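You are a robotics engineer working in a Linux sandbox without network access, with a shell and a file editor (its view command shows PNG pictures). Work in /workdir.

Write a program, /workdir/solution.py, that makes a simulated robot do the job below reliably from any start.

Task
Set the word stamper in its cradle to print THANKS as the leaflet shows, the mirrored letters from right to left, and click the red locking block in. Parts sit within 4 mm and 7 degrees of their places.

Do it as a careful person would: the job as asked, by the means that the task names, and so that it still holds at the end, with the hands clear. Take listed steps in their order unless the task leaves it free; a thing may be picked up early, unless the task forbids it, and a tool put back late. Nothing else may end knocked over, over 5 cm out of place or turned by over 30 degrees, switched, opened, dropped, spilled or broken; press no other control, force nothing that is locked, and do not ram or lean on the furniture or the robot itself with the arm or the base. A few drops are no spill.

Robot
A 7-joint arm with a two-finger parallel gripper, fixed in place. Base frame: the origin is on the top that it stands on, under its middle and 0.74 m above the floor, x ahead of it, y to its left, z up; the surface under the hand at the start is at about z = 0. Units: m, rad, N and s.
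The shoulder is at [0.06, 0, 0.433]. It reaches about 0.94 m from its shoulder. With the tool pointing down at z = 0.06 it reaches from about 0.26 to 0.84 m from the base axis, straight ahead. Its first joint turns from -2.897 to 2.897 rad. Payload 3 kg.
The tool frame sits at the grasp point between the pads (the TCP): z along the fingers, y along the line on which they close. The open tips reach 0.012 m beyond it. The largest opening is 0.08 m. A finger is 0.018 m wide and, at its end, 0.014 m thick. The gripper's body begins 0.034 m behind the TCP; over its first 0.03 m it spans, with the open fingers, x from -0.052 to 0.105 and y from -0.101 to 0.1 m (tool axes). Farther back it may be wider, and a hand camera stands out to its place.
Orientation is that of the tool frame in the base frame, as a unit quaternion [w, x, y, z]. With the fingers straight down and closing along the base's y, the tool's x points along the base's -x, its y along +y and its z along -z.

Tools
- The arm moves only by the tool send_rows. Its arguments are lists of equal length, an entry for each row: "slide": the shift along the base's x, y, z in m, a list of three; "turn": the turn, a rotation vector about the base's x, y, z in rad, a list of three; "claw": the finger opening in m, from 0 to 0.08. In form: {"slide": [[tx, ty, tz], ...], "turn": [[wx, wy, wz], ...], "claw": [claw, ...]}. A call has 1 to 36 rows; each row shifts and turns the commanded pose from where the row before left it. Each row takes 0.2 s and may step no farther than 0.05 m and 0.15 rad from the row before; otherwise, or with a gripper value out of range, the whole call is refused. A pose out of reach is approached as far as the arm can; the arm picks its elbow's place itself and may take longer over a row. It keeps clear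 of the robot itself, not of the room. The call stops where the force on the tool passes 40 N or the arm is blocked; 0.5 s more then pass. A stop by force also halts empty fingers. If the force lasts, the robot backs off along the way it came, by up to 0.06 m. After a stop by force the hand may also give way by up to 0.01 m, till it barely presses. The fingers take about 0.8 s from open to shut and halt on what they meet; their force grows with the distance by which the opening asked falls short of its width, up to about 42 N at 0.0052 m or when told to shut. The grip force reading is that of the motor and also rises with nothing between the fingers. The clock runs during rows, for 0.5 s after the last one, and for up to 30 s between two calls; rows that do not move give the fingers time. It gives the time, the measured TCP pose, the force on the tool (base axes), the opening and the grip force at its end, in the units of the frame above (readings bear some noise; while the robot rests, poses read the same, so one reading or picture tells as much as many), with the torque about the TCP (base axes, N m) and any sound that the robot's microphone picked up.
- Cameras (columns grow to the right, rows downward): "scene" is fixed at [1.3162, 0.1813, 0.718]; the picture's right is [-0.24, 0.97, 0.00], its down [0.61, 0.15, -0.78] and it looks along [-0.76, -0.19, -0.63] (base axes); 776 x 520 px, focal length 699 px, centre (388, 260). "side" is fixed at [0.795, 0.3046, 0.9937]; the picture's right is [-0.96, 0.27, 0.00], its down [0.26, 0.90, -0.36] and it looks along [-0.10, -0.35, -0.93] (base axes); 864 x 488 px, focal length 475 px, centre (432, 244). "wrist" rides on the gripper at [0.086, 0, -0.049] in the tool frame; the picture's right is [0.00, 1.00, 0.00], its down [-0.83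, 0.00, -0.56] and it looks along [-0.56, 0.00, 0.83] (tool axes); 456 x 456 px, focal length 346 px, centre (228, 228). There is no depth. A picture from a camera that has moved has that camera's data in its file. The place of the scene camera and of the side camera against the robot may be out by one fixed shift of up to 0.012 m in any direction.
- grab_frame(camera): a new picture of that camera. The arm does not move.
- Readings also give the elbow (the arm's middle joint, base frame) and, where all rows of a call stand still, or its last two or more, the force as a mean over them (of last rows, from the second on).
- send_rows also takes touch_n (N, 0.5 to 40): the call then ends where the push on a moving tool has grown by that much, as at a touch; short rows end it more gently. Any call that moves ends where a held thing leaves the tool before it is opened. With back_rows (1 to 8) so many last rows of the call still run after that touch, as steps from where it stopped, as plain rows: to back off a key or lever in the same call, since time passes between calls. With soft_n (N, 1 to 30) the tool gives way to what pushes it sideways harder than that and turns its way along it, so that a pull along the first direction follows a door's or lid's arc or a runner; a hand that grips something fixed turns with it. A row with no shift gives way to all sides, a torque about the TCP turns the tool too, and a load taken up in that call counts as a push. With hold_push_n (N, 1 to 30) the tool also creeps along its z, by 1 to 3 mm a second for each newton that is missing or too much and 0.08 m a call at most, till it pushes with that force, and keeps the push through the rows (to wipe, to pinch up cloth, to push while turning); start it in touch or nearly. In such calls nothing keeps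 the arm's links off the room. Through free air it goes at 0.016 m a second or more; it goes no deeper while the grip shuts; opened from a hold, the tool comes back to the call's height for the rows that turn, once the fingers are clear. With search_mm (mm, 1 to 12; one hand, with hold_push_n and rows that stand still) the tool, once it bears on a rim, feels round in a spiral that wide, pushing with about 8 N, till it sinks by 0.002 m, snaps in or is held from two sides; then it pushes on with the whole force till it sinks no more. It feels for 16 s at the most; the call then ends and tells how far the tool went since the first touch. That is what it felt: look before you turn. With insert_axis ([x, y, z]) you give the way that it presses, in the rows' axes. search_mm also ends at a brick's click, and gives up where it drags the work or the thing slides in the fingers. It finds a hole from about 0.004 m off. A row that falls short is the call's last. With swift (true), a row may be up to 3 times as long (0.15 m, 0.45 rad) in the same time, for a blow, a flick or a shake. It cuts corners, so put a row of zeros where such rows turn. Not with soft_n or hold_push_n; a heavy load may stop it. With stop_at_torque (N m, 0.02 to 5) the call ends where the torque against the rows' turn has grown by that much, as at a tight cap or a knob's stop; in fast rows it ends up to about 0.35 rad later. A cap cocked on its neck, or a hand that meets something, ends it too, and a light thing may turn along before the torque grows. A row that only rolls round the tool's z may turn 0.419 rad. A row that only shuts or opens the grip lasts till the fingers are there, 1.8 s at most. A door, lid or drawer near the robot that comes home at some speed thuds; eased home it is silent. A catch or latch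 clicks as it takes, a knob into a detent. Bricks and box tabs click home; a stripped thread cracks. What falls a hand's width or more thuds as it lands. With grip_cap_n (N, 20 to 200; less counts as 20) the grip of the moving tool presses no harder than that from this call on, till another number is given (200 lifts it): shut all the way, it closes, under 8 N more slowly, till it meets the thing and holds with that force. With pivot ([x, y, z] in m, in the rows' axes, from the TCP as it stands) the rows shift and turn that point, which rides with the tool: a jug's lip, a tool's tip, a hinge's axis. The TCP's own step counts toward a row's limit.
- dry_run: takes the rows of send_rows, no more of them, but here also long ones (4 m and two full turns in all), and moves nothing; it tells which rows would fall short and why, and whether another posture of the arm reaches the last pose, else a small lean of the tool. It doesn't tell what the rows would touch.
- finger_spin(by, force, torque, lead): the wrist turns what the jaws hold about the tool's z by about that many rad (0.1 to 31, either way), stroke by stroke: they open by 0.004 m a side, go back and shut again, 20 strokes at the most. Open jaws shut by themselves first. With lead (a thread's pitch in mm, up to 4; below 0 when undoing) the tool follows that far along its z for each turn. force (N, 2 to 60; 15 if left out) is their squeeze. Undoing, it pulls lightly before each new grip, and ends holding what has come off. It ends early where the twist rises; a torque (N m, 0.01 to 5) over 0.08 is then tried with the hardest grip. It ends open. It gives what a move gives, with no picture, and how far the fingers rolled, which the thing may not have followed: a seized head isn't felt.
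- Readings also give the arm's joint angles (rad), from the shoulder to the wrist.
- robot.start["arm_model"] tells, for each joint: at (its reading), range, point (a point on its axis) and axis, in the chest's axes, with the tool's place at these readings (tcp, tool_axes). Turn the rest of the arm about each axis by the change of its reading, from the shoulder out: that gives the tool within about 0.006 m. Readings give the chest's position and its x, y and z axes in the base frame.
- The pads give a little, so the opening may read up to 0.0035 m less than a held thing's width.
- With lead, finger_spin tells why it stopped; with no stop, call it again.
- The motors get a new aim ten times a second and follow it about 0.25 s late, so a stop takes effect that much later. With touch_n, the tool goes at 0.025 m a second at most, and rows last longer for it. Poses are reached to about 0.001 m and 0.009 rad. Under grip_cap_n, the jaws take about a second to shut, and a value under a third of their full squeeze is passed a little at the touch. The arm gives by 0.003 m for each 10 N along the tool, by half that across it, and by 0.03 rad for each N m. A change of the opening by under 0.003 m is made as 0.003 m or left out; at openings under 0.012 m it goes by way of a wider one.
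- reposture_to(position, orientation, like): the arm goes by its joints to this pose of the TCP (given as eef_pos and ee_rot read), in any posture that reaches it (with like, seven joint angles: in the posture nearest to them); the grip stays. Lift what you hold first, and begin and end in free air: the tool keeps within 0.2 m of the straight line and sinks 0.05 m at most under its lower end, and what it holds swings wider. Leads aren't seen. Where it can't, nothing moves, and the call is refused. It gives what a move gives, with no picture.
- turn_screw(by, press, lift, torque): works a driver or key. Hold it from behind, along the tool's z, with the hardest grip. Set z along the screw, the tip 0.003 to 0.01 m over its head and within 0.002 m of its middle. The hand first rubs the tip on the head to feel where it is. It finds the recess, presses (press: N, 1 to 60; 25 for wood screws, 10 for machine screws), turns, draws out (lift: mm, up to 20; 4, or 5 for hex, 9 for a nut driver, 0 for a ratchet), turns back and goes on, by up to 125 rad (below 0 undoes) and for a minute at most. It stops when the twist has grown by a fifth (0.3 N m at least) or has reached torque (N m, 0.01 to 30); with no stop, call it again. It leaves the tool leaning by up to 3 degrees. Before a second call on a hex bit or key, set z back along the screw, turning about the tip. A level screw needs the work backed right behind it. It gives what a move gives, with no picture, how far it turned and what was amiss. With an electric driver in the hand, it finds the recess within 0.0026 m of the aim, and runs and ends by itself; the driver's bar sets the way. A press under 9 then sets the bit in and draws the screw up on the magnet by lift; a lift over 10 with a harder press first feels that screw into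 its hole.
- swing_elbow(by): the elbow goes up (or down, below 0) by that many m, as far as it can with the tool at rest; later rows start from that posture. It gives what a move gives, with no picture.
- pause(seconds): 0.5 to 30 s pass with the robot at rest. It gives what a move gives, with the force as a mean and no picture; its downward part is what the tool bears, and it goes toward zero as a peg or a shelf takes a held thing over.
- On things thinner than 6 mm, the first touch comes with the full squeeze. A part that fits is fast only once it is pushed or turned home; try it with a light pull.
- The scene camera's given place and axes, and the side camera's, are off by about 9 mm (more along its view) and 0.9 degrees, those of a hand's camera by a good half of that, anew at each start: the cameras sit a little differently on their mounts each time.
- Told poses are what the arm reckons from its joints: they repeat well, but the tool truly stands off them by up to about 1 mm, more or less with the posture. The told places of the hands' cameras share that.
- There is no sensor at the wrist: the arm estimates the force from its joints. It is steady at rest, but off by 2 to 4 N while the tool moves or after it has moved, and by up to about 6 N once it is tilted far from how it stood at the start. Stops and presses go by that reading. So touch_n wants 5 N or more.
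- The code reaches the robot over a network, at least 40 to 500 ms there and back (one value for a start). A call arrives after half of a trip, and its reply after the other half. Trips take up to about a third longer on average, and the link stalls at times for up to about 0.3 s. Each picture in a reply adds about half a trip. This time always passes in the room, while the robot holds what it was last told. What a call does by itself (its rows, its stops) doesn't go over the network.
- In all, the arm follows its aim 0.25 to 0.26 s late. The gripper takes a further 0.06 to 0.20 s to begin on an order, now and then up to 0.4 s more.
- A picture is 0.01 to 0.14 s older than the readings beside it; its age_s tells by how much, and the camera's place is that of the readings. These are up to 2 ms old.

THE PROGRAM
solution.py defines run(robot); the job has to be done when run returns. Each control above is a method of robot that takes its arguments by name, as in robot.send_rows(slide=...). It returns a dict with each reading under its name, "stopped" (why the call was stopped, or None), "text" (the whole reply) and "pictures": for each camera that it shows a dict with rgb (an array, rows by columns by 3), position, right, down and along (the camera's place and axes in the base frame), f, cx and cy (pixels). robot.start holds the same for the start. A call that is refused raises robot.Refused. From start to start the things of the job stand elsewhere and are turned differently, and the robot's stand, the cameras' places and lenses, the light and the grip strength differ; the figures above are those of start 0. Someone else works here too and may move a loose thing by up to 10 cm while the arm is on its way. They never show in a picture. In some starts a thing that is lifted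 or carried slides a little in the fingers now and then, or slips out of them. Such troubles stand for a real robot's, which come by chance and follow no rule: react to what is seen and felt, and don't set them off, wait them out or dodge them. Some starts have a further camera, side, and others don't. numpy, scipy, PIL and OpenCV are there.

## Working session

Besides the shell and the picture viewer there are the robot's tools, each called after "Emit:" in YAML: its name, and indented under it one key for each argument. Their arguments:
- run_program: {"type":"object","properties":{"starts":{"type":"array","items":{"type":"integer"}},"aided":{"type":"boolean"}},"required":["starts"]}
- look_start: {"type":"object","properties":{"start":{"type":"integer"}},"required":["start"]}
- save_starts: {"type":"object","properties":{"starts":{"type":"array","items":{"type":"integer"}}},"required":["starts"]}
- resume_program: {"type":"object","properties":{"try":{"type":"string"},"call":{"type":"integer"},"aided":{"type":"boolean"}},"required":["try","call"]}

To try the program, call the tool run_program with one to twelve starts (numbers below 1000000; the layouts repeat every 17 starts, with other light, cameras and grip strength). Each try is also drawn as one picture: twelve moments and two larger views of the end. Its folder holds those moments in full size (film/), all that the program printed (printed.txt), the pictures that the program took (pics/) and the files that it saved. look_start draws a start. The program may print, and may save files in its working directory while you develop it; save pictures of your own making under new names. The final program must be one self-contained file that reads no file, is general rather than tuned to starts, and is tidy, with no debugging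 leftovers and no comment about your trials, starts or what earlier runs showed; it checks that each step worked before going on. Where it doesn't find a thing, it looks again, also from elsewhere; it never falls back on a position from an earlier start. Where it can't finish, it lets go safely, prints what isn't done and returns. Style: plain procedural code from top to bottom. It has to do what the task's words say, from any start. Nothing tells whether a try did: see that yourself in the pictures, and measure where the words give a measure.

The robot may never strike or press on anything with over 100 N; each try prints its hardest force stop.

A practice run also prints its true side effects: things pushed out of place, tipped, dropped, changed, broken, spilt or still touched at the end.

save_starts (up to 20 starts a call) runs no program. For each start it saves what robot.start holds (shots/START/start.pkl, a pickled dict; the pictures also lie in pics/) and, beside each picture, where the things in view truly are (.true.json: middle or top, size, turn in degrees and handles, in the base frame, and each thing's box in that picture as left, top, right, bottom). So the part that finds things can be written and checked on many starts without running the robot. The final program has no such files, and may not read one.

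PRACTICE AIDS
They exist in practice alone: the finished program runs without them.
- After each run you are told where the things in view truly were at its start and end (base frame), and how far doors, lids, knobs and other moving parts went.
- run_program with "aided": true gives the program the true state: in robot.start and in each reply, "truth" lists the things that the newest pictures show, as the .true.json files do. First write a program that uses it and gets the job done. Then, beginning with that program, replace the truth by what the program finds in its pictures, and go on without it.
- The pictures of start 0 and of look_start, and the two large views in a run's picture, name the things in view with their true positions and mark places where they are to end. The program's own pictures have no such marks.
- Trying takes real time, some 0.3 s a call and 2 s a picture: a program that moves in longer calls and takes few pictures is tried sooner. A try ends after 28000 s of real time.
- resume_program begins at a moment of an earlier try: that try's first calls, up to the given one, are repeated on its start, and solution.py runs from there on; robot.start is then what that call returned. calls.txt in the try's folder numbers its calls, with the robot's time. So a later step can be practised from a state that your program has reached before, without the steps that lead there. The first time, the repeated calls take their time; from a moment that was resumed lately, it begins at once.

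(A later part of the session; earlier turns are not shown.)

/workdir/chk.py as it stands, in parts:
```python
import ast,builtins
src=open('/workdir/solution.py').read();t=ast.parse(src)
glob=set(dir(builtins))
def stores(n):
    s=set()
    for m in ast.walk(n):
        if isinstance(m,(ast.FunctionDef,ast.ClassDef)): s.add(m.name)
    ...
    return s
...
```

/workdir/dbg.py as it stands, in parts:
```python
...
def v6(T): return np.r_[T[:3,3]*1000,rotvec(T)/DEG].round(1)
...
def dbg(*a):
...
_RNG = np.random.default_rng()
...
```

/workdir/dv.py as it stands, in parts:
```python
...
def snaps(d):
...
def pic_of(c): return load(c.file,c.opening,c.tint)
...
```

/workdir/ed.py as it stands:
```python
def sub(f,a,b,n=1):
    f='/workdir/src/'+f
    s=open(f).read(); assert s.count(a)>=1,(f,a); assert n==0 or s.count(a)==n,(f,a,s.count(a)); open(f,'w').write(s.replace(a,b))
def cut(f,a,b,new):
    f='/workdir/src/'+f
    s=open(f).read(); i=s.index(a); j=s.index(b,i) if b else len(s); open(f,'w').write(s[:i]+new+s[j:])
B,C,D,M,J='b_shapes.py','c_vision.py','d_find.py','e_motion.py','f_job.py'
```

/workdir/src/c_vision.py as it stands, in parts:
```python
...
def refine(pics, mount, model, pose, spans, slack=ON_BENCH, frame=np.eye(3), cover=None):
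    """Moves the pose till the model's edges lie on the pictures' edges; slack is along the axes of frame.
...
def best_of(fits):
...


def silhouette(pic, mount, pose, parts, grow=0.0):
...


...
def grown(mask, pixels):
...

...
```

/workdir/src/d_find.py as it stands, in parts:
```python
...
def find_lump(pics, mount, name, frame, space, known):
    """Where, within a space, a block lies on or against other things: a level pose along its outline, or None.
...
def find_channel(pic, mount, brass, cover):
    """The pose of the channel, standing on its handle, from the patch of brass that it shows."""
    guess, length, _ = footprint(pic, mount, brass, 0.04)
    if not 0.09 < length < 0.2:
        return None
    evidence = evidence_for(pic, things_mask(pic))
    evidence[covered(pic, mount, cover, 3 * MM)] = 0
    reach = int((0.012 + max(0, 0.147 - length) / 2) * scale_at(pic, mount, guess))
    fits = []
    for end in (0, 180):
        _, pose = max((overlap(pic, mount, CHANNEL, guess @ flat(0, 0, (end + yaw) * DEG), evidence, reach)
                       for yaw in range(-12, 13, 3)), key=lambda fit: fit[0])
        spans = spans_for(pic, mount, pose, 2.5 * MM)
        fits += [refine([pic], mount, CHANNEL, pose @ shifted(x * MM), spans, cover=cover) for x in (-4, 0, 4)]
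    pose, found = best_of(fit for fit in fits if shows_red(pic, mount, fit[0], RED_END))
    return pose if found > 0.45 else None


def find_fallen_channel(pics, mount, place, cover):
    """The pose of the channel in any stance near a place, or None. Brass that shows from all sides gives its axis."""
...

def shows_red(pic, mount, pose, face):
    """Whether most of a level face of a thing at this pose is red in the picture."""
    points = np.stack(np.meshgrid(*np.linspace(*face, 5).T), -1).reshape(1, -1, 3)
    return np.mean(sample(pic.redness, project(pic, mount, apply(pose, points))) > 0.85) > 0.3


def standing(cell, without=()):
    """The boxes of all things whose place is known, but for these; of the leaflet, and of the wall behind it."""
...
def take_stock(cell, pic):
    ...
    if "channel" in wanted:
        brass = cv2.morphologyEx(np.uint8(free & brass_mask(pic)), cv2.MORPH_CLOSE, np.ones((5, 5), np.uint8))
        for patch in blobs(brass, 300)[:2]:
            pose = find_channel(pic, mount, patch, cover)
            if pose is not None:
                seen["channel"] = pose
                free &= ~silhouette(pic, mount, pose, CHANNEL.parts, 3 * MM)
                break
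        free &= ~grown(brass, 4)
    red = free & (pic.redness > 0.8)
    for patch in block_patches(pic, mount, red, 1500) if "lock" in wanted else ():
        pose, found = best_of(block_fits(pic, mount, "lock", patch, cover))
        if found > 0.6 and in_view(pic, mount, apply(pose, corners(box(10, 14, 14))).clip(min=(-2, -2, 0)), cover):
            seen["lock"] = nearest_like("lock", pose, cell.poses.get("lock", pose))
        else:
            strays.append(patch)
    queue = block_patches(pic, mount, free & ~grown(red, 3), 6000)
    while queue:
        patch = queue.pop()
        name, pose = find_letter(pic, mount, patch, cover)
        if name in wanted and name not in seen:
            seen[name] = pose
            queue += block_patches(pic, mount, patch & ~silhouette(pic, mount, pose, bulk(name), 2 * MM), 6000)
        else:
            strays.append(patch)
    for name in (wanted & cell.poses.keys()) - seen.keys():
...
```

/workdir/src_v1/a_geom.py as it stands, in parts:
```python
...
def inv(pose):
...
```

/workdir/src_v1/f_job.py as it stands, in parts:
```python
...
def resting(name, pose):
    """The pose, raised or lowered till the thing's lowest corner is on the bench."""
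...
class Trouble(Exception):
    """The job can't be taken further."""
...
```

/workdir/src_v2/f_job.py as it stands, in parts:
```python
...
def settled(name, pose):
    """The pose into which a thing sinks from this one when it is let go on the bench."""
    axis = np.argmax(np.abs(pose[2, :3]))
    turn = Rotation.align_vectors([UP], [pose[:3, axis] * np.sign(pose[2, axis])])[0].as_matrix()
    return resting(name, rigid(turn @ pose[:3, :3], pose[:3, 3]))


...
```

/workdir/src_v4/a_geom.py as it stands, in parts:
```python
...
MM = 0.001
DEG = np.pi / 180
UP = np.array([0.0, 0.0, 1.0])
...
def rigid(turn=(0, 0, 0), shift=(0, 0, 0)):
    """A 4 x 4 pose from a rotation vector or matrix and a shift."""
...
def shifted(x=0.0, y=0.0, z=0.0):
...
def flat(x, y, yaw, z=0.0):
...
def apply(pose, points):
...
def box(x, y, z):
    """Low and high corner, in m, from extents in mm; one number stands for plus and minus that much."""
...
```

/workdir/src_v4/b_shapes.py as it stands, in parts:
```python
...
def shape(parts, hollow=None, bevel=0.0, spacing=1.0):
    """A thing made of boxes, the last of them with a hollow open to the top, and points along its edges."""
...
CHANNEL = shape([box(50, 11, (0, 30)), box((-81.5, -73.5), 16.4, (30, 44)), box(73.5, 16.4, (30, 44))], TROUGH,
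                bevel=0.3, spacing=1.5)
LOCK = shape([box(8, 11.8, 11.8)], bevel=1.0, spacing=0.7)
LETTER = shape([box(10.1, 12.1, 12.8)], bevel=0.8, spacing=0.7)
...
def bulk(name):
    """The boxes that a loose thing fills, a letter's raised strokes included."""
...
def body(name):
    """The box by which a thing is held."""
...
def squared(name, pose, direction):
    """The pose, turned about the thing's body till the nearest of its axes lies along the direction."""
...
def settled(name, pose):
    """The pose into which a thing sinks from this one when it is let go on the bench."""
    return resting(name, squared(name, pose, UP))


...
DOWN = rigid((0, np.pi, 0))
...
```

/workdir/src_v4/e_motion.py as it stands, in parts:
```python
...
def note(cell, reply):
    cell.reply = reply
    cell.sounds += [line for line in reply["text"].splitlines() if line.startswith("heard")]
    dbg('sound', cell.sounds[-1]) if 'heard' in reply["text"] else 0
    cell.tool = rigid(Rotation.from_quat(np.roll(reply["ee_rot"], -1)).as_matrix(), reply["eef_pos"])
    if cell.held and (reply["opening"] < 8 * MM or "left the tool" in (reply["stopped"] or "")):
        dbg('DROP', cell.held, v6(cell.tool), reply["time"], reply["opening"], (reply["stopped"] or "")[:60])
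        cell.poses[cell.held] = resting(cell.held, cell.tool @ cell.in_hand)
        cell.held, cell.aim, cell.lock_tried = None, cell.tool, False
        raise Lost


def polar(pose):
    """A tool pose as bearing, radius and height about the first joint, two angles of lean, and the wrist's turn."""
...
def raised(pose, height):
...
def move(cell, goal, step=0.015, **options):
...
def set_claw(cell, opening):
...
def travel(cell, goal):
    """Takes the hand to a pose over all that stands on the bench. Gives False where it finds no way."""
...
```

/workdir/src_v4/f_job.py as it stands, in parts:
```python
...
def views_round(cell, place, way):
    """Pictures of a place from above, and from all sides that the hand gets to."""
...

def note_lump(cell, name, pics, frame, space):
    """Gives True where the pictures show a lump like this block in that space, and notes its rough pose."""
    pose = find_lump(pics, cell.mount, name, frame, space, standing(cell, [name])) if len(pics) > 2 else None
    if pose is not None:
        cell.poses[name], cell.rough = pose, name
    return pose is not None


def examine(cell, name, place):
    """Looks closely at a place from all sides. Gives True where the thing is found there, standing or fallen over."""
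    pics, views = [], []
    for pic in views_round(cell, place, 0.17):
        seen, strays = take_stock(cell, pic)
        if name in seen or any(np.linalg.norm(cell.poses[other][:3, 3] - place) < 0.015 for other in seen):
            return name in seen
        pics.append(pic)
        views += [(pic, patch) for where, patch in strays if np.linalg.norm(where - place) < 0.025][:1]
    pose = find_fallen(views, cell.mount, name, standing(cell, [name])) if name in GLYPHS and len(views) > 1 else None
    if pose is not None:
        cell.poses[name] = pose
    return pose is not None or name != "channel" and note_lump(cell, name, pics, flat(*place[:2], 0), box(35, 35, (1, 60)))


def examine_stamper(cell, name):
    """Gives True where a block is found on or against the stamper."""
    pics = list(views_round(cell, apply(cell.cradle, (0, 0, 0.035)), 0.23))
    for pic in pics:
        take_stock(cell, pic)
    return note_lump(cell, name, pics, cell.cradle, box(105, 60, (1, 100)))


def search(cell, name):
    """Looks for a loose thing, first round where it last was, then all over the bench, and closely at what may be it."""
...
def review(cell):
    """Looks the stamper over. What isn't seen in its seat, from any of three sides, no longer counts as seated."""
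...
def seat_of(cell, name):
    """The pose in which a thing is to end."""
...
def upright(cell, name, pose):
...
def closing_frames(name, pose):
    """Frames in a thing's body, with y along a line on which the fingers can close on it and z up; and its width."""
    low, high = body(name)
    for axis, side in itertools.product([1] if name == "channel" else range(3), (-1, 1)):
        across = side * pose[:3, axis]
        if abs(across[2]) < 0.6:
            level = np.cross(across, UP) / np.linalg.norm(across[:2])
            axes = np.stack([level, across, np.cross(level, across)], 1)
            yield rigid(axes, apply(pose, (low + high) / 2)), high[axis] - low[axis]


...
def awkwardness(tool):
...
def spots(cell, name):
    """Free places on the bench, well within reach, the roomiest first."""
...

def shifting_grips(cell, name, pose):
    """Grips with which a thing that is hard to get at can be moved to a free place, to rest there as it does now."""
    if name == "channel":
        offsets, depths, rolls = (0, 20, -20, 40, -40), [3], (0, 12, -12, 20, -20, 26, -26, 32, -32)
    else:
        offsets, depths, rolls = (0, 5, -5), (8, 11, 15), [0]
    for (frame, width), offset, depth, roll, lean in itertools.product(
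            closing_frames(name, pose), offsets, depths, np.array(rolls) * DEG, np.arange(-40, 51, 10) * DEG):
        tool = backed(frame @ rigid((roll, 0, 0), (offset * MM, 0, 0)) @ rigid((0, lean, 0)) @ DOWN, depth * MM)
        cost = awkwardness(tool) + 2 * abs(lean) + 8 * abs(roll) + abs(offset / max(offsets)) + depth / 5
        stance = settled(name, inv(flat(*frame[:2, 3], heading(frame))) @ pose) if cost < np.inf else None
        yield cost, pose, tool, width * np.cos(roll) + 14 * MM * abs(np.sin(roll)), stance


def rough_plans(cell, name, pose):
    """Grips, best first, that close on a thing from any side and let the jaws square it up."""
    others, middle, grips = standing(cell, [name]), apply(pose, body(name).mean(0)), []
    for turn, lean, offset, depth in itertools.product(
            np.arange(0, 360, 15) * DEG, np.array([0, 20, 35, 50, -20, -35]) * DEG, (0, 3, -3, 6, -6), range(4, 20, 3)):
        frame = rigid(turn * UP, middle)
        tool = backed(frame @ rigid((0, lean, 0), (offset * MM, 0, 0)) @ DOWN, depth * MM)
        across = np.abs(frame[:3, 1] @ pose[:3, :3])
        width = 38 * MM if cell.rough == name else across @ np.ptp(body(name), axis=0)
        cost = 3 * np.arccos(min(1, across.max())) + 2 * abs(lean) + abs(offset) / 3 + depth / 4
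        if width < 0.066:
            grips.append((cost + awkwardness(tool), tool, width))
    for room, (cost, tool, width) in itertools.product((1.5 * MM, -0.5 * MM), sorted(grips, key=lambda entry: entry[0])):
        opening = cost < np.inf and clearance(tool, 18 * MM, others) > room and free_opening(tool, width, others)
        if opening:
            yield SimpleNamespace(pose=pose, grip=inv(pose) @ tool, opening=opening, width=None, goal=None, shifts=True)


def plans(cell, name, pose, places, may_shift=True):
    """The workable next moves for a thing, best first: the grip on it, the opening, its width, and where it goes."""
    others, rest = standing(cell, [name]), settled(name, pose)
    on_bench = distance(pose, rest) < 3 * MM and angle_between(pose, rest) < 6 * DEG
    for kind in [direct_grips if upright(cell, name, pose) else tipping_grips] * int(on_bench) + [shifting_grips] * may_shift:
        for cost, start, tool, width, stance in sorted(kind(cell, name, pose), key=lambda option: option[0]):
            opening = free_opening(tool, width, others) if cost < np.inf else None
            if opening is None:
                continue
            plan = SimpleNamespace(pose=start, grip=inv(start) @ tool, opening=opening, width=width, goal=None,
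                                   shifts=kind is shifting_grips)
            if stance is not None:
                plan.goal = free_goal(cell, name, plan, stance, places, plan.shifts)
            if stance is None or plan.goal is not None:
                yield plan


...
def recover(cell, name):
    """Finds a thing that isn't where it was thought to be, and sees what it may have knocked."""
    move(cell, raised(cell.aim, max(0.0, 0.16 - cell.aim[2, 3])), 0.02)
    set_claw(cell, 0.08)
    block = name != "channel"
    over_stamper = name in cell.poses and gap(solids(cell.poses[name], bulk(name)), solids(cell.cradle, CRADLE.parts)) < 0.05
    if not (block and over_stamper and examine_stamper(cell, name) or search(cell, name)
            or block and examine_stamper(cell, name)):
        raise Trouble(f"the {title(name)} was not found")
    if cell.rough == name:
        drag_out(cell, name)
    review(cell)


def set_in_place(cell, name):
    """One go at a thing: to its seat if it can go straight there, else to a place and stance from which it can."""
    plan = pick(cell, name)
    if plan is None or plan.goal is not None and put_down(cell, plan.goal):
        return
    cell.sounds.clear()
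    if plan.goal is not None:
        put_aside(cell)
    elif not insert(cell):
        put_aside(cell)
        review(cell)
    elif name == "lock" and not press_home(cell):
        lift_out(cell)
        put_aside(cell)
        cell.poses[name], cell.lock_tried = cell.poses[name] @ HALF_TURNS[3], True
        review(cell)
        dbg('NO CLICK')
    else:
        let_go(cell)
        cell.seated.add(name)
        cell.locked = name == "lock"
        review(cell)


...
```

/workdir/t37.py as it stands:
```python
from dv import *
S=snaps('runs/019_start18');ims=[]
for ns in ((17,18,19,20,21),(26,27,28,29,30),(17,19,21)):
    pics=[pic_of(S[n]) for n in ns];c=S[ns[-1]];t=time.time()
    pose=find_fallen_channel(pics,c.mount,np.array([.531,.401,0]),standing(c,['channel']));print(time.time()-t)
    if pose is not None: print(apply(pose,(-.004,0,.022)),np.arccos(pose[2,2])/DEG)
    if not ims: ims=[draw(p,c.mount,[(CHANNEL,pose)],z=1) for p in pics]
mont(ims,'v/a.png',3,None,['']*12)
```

View /workdir/v/a.png

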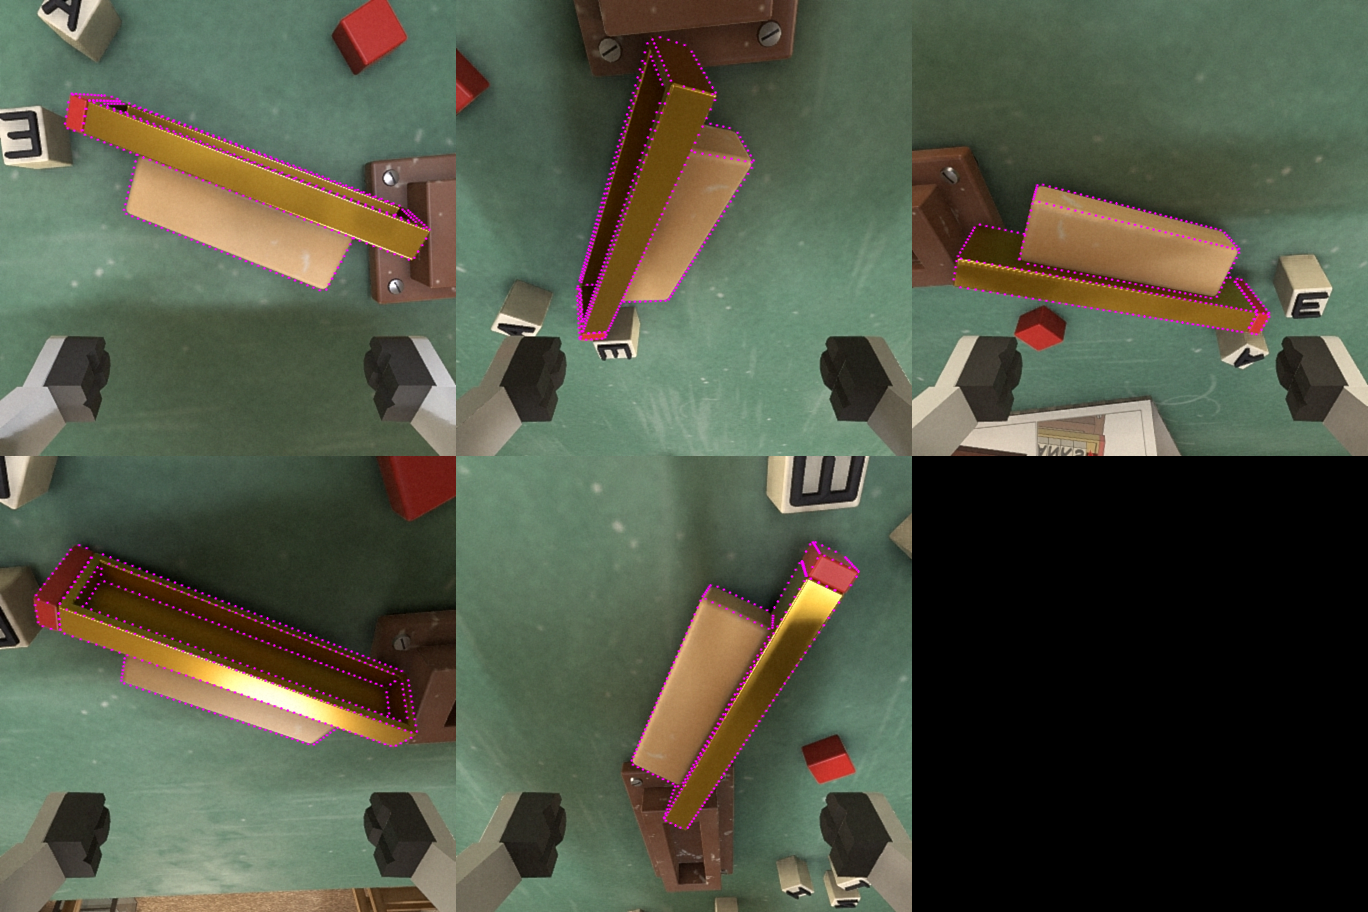

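```bash
cd /workdir; cat > e2.py <<'E'
from ed import *
cut(D,'    fits = []\n    for end, roll in itertools.product((along','def shows_red','''    slack, fits = np.array([10 * MM] * 3 + [0.2] * 3), []
    for end, roll in itertools.product((along, -along), np.arange(0, 360, 20) * DEG):
        axis = rigid(Rotation.align_vectors([end], [[1, 0, 0]])[0].as_matrix(), middle) @ rigid((roll, 0, 0))
        pose, found = refine(pics, mount, CHANNEL, axis @ shifted(z=-0.037), (10, 7, 4, 3, 2), slack, cover=cover)
        red = np.concatenate([pic.redness[silhouette(pic, mount, pose, CHANNEL.parts[1:2])] > 0.85 for pic in pics])
        fits.append((pose, found * (red.sum() > 0.2 * len(red))))
        dbg('    fit', round(found, 2), red.mean().round(2)) if found > 0.6 else 0
    pose, found = best_of(fits)
    dbg('fallen channel', len(brass), np.sort([fit[1] for fit in fits])[-6:], round(found, 2), pose is not None and (v6(pose), pose[2, :3]))
    return pose if found > 0.45 else None


''')
E
python e2.py; python t37.py
```

```text
    fit 0.73 0.47
    fit 0.73 0.47
    fit 0.68 0.05
    fit 0.68 0.05
fallen channel 5577 [0.31 0.33 0.36 0.51 0.73 0.73] 0.73 (array([ 567.8 ,  429.98,   14.43,  -21.9 ,   98.5 , -133.94]), array([ 0.08, -0.96,  0.28]))
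5.571998119354248
[0.58 0.41 0.02] 73.49348256456378
    fit 0.7 0.2
    fit 0.7 0.2
    fit 0.67 0.09
    fit 0.67 0.09
fallen channel 3879 [0.  0.  0.  0.  0.7 0.7] 0.7 (array([ 567.74,  429.93,   14.16,  -22.  ,   98.56, -133.94]), array([ 0.08, -0.96,  0.28]))
5.136394500732422
[0.58 0.41 0.02] 73.53548995334826
    fit 0.72 0.48
    fit 0.72 0.48
    fit 0.67 0.0
    fit 0.67 0.0
fallen channel 7851 [0.27 0.32 0.46 0.47 0.72 0.72] 0.72 (array([ 567.76,  430.04,   14.52,  -21.96,   99.05, -133.65]), array([ 0.08, -0.96,  0.28]))
3.2804179191589355
[0.58 0.41 0.02] 73.90873927898409
```

```bash
cd /workdir; cat > e2.py <<'E'
from ed import *
sub(D,'''        fits.append((pose, found * (red.sum() > 0.2 * len(red))))
        dbg('    fit', round(found, 2), red.mean().round(2)) if found > 0.6 else 0
    pose, found = best_of(fits)
''','''        fits.append((pose, found + red.sum() / (len(red) + 1) if found > 0.45 else 0.0))
    pose, score = best_of(fits)
''')
sub(D,'''round(found, 2), pose is not None and (v6(pose), pose[2, :3]))
    return pose if found > 0.45 else None''','''pose is not None and (v6(pose), pose[2, :3]))
    return pose if score > 0.6 else None''')
sub(D,'''                break
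        free &= ~grown(brass, 4)''','''                break
            strays.append(patch)
        free &= ~grown(brass, 4)''')
sub(B,'''    return resting(name, squared(name, pose, UP))''','''    pose = squared(name, pose, UP)
    return resting(name, pose @ rigid((-HANDLE_SAG * pose[2, 1] * (name == "channel"), 0, 0)))''')
sub(B,'''LOCK = shape(''','''HANDLE_SAG = 10.2 * DEG
LOCK = shape(''')
sub(B,'''    """The pose into which a thing sinks from this one when it is let go on the bench."""''','''    """The pose into which a thing sinks from this one on the bench; the channel on its side sags on to its handle."""''')
cut(J,'def note_lump','def examine(','''def note_askew(cell, name, pics, frame, space):
    """Gives True where the pictures show a thing in any stance in that space; of a block, the pose is only rough."""
    if len(pics) < 3:
        return False
    if name == "channel":
        pose = find_fallen_channel(pics, cell.mount, frame[:3, 3], standing(cell, [name]))
    else:
        pose = find_lump(pics, cell.mount, name, frame, space, standing(cell, [name]))
        cell.rough = None if pose is None else name
    if pose is not None:
        cell.poses[name] = pose
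    return pose is not None


''')
sub(J,'views_round(cell, place, 0.17)','views_round(cell, place, 0.24 if name == "channel" else 0.17)')
sub(J,'name != "channel" and note_lump(','note_askew(')
sub(J,'return note_lump(','return note_askew(')
sub(J,'Gives True where a block is found on or against the stamper.','Gives True where a thing is found on or against the cradle or what is in it.')
sub(J,'''    block = name != "channel"
''','')
sub(J,'''    if not (block and over_stamper and examine_stamper(cell, name) or search(cell, name)
            or block and examine_stamper(cell, name)):''','''    if not (over_stamper and examine_stamper(cell, name) or search(cell, name) or examine_stamper(cell, name)):''')
sub(J,'''    low, high = body(name)
    for axis, side in itertools.product([1] if name == "channel" else range(3), (-1, 1)):
''','''    holds = [(body(name), axis) for axis in range(3)]
    if name == "channel":
        holds = [(body(name) if pose[2, 2] > 0 else box(50, 11, (0, 20)), 1), (box(50, 11, (0, 44)) + 5 * MM * pose[2, 1] * np.eye(3)[1], 2)]
    for ((low, high), axis), side in itertools.product(holds, (-1, 1)):
''')
sub(J,'''def shifting_grips(cell, name, pose):''','''def righting_grips(cell, name, pose):
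    """The grip on the red end, one finger in the trough, with which the channel is rolled up from its side."""
    if abs(pose[2, 1]) > 0.9:
        upper_side = flat(-75.5 * MM, 0, np.sign(pose[2, 1]) * np.pi / 2)
        tool = pose @ upper_side @ rigid((0, 28 * DEG, 0), (3 * MM, 0, 50 * MM)) @ flat(0, 0, np.pi) @ DOWN
        yield awkwardness(tool), pose, tool, 11.9 * MM, np.eye(4)


def shifting_grips(cell, name, pose):''')
sub(J,'''    for kind in [direct_grips if upright(cell, name, pose) else tipping_grips] * int(on_bench) + [shifting_grips] * may_shift:''','''    onward = direct_grips if upright(cell, name, pose) else righting_grips if name == "channel" else tipping_grips
    for kind in [onward] * int(on_bench) + [shifting_grips] * may_shift:''')
sub(J,'''    others, middle, grips = standing(cell, [name]), apply(pose, body(name).mean(0)), []
''','''    outline = np.percentile(np.concatenate(bulk(name)), (0, 100), axis=0)
    others, middle, grips = standing(cell, [name]), apply(pose, outline.mean(0)), []
''')
sub(J,'across @ np.ptp(body(name), axis=0)','across @ np.ptp(outline, axis=0)')
sub(M,'reply["opening"] < 8 * MM','reply["opening"] < 5 * MM')
sub(J,'''        cell.locked = name == "lock"
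''','''        cell.locked = name == "lock"
        dbg_stop(cell)
''')
E
python e2.py; cat >> dbg.py <<'E'
_CH = [3]
_STOP = True
_over = dbg_over
def dbg_over(cell):
    if cell.held != 'channel': return _over(cell)
    if _CH[0] <= 0: return
    _CH[0] -= 1
    off = flat(_RNG.uniform(-100, 100) * MM, _RNG.normal(0, 30) * MM, _RNG.normal(0, 20) * DEG, _RNG.uniform(30, 40) * MM) @ rigid((_RNG.normal(0, 8) * DEG, 0, 0))
    if travel(cell, seat_of(cell, cell.held) @ off @ inv(cell.in_hand)):
        dbg('FORCED', cell.held, v6(off))
        set_claw(cell, 0.05); move(cell, raised(cell.aim, 0.06)); set_claw(cell, 0.0)
def dbg_stop(cell):
    if _STOP: review(cell); raise Trouble('stop')
E
python build.py; python chk.py; cat > t38.py <<'E'
from dv import *
exec(open('src/f_job.py').read())
S=snaps('runs/019_start18');pics=[pic_of(S[n]) for n in (17,18,19,20,21)];c=S[21];c.overviews=[pic_of(S[n]) for n in (1,2,3)];c.lock_tried=False
pose=c.poses['channel']=find_fallen_channel(pics,c.mount,np.array([.531,.401,0]),standing(c,['channel']))
t=time.time();P=spots(c,'channel')[:8]
p=next(plans(c,'channel',pose,P));print(time.time()-t,polar(p.pose@p.grip),p.width,p.opening,v6(p.grip),polar(p.goal@p.grip),p.goal[2])
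q=next(plans(c,'channel',p.goal,P));print(time.time()-t,polar(q.pose@q.grip),q.width,q.opening,q.grip,polar(q.goal@q.grip),q.goal[2],(q.pose@q.grip)[2])
E
python t38.py; cat callof.sh; grep -n "" runs/019_start18/calls.txt | sed -n 48,62p | cut -c1-150
```

```text
1756 lines
unused in blobs {'count'}
unused in righting_grips {'name', 'cell'}
unused in shifting_grips {'cell'}
unused in dbg_drop {'cell'}
unused globals {'time', '_LOG', 'run'}
fallen channel 5577 [0.   0.73 0.73 0.98 1.2  1.2 ] (array([ 567.8 ,  429.98,   14.43,  -21.9 ,   98.5 , -133.94]), array([ 0.08, -0.96,  0.28]))
0.43731069564819336 [ 0.68  0.66  0.03 -0.27  0.09 -0.32] 0.044 0.057999999999999996 [  0.25  -7.77  22.   -89.94  -3.81   3.81] [ 0.98  0.62  0.02 -0.18 -0.08 -0.01] [-0.   -0.98  0.18  0.01]
0.45206642150878906 [ 0.94  0.7   0.02  0.9   0.03 -1.54] 0.0119 0.0259 [[ 0.   -1.   -0.   -0.08]
 [-0.88 -0.    0.47 -0.  ]
 [-0.47  0.   -0.88  0.05]
 [ 0.    0.    0.    1.  ]] [0.98 0.51 0.05 0.49 0.   1.58] [0. 0. 1. 0.] [ 0.79  0.   -0.62  0.02]
#!/bin/bash
# call number of the n-th picture
grep grab_frame runs/$1/calls.txt | sed -n "$2p"
48:48 67.6 s grab_frame
49:49 69.2 s send_rows
50:50 69.3 s dry_run
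51:51 71.5 s send_rows
52:52 73.1 s send_rows
53:53 74.8 s send_rows
54:54 74.9 s dry_run
55:55 77.1 s send_rows
56:56 78.2 s swing_elbow
57:57 78.4 s grab_frame
58:58 79.3 s dry_run
59:59 84.1 s send_rows
60:60 84.2 s grab_frame
61:61 85.1 s dry_run
62:62 90.2 s send_rows
```

Emit:
run_program:
  starts: [18,3,5]
  aided: true

```text
start 18: the program ran to its end; ended at 3483 s after 1913 calls; force stops 0; side effects: none; picture: runs/020_start18/film.png
truly, at the start (base frame, m): stamper channel middle [0.584, 0.536, 0.022], turned -155.0 degrees; letter t block middle [0.5, 0.168, 0.014], turned -96.0 degrees; letter h block middle [0.459, 0.194, 0.014], turned -8.0 degrees; letter a block middle [0.685, 0.392, 0.014], turned -174.0 degrees; letter n block middle [0.471, 0.137, 0.014], turned -134.0 degrees; letter k block middle [0.251, 0.224, 0.014], turned 163.0 degrees; letter s block middle [0.348, 0.173, 0.014], turned 42.0 degrees; locking block middle [0.579, 0.311, 0.008], turned -108.0 degrees; stamper leaflet middle [0.665, 0.045, 0.133], turned -126.0 degrees; letter r block middle [0.272, 0.067, 0.014], turned -130.0 degrees; letter y block middle [0.269, 0.156, 0.014], turned 50.0 degrees
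truly, at the end (base frame, m): 
Not done, since there were too many mishaps. Not in place: channel, letter T, letter H, letter A, letter N, letter K, letter S, locking block

start 3: the program ran to its end; ended at 400 s after 230 calls; force stops 0; side effects: none; picture: runs/020_start3/film.png
truly, at the start (base frame, m): stamper channel middle [0.772, 0.176, 0.022], turned 178.0 degrees; letter t block middle [0.363, -0.032, 0.014], turned 15.0 degrees; letter h block middle [0.462, -0.012, 0.014], turned 44.0 degrees; letter a block middle [0.75, 0.029, 0.014], turned -73.0 degrees; letter n block middle [0.482, 0.098, 0.014], turned 180.0 degrees; letter k block middle [0.542, 0.122, 0.014], turned -170.0 degrees; letter s block middle [0.601, -0.03, 0.014], turned 85.0 degrees; locking block middle [0.576, -0.1, 0.008], turned 139.0 degrees; stamper leaflet middle [0.636, -0.284, 0.133], turned 170.0 degrees; letter r block middle [0.29, 0.005, 0.014], turned -175.0 degrees; letter y block middle [0.35, 0.07, 0.014], turned 5.0 degrees; stamper cradle middle [0.6, 0.055, 0.015], turned 180.0 degrees
truly, at the end (base frame, m): stamper channel middle [0.604, 0.055, 0.034], turned 180.0 degrees; letter t block middle [0.363, -0.032, 0.014], turned 15.0 degrees; letter h block middle [0.462, -0.012, 0.014], turned 44.0 degrees; letter a block middle [0.75, 0.029, 0.014], turned -73.0 degrees; letter n block middle [0.482, 0.098, 0.014], turned 180.0 degrees; letter k block middle [0.542, 0.122, 0.014], turned -170.0 degrees; letter s block middle [0.542, -0.094, 0.014], turned -62.0 degrees; locking block middle [0.576, -0.1, 0.008], turned 139.0 degrees; stamper cradle middle [0.6, 0.055, 0.015], turned 180.0 degrees; letter y block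 middle [0.35, 0.07, 0.014], turned 5.0 degrees; letter e block middle [0.84, -0.005, 0.014], turned 180.0 degrees; letter r block middle [0.29, 0.005, 0.014], turned -175.0 degrees; stamper leaflet middle [0.636, -0.284, 0.133], turned 170.0 degrees
Not done, since stop. Not in place: letter T, letter H, letter A, letter N, letter K, letter S, locking block

start 5: the program ran to its end; ended at 1081 s after 580 calls; force stops 0; side effects: none; picture: runs/020_start5/film.png
truly, at the start (base frame, m): stamper channel middle [0.597, 0.617, 0.022], turned 20.0 degrees; letter t block middle [0.436, 0.251, 0.014], turned -47.0 degrees; letter h block middle [0.508, 0.231, 0.014], turned -82.0 degrees; letter a block middle [0.649, 0.449, 0.014], turned 112.0 degrees; letter n block middle [0.375, 0.086, 0.014], turned -83.0 degrees; letter k block middle [0.539, 0.279, 0.014], turned 117.0 degrees; letter s block middle [0.615, 0.301, 0.014], turned -15.0 degrees; locking block middle [0.709, 0.357, 0.008], turned -43.0 degrees; stamper leaflet middle [0.68, 0.085, 0.133], turned -128.0 degrees; letter r block middle [0.343, 0.138, 0.014], turned -130.0 degrees; letter y block middle [0.339, 0.226, 0.014], turned 50.0 degrees; stamper cradle middle [0.527, 0.393, 0.015], turned -135.0 degrees
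truly, at the end (base frame, m): stamper channel middle [0.53, 0.395, 0.034], turned -135.0 degrees; letter t block middle [0.436, 0.251, 0.014], turned -47.0 degrees; letter h block middle [0.508, 0.231, 0.014], turned -82.0 degrees; letter a block middle [0.649, 0.449, 0.014], turned 112.0 degrees; letter n block middle [0.375, 0.086, 0.014], turned -83.0 degrees; letter k block middle [0.589, 0.237, 0.014], turned -144.0 degrees; letter s block middle [0.632, 0.27, 0.014], turned -54.0 degrees; locking block middle [0.709, 0.357, 0.008], turned -43.0 degrees; stamper cradle middle [0.526, 0.393, 0.015], turned -135.0 degrees; letter y block middle [0.339, 0.226, 0.014], turned 50.0 degrees; letter e block middle [0.739, 0.52, 0.014], turned -135.0 degrees; letter r block middle [0.343, 0.138, 0.014], turned -130.0 degrees; stamper leaflet middle [0.68, 0.085, 0.133], turned -128.0 degrees
Not done, since stop. Not in place: letter T, letter H, letter A, letter N, letter K, letter S, locking block
```

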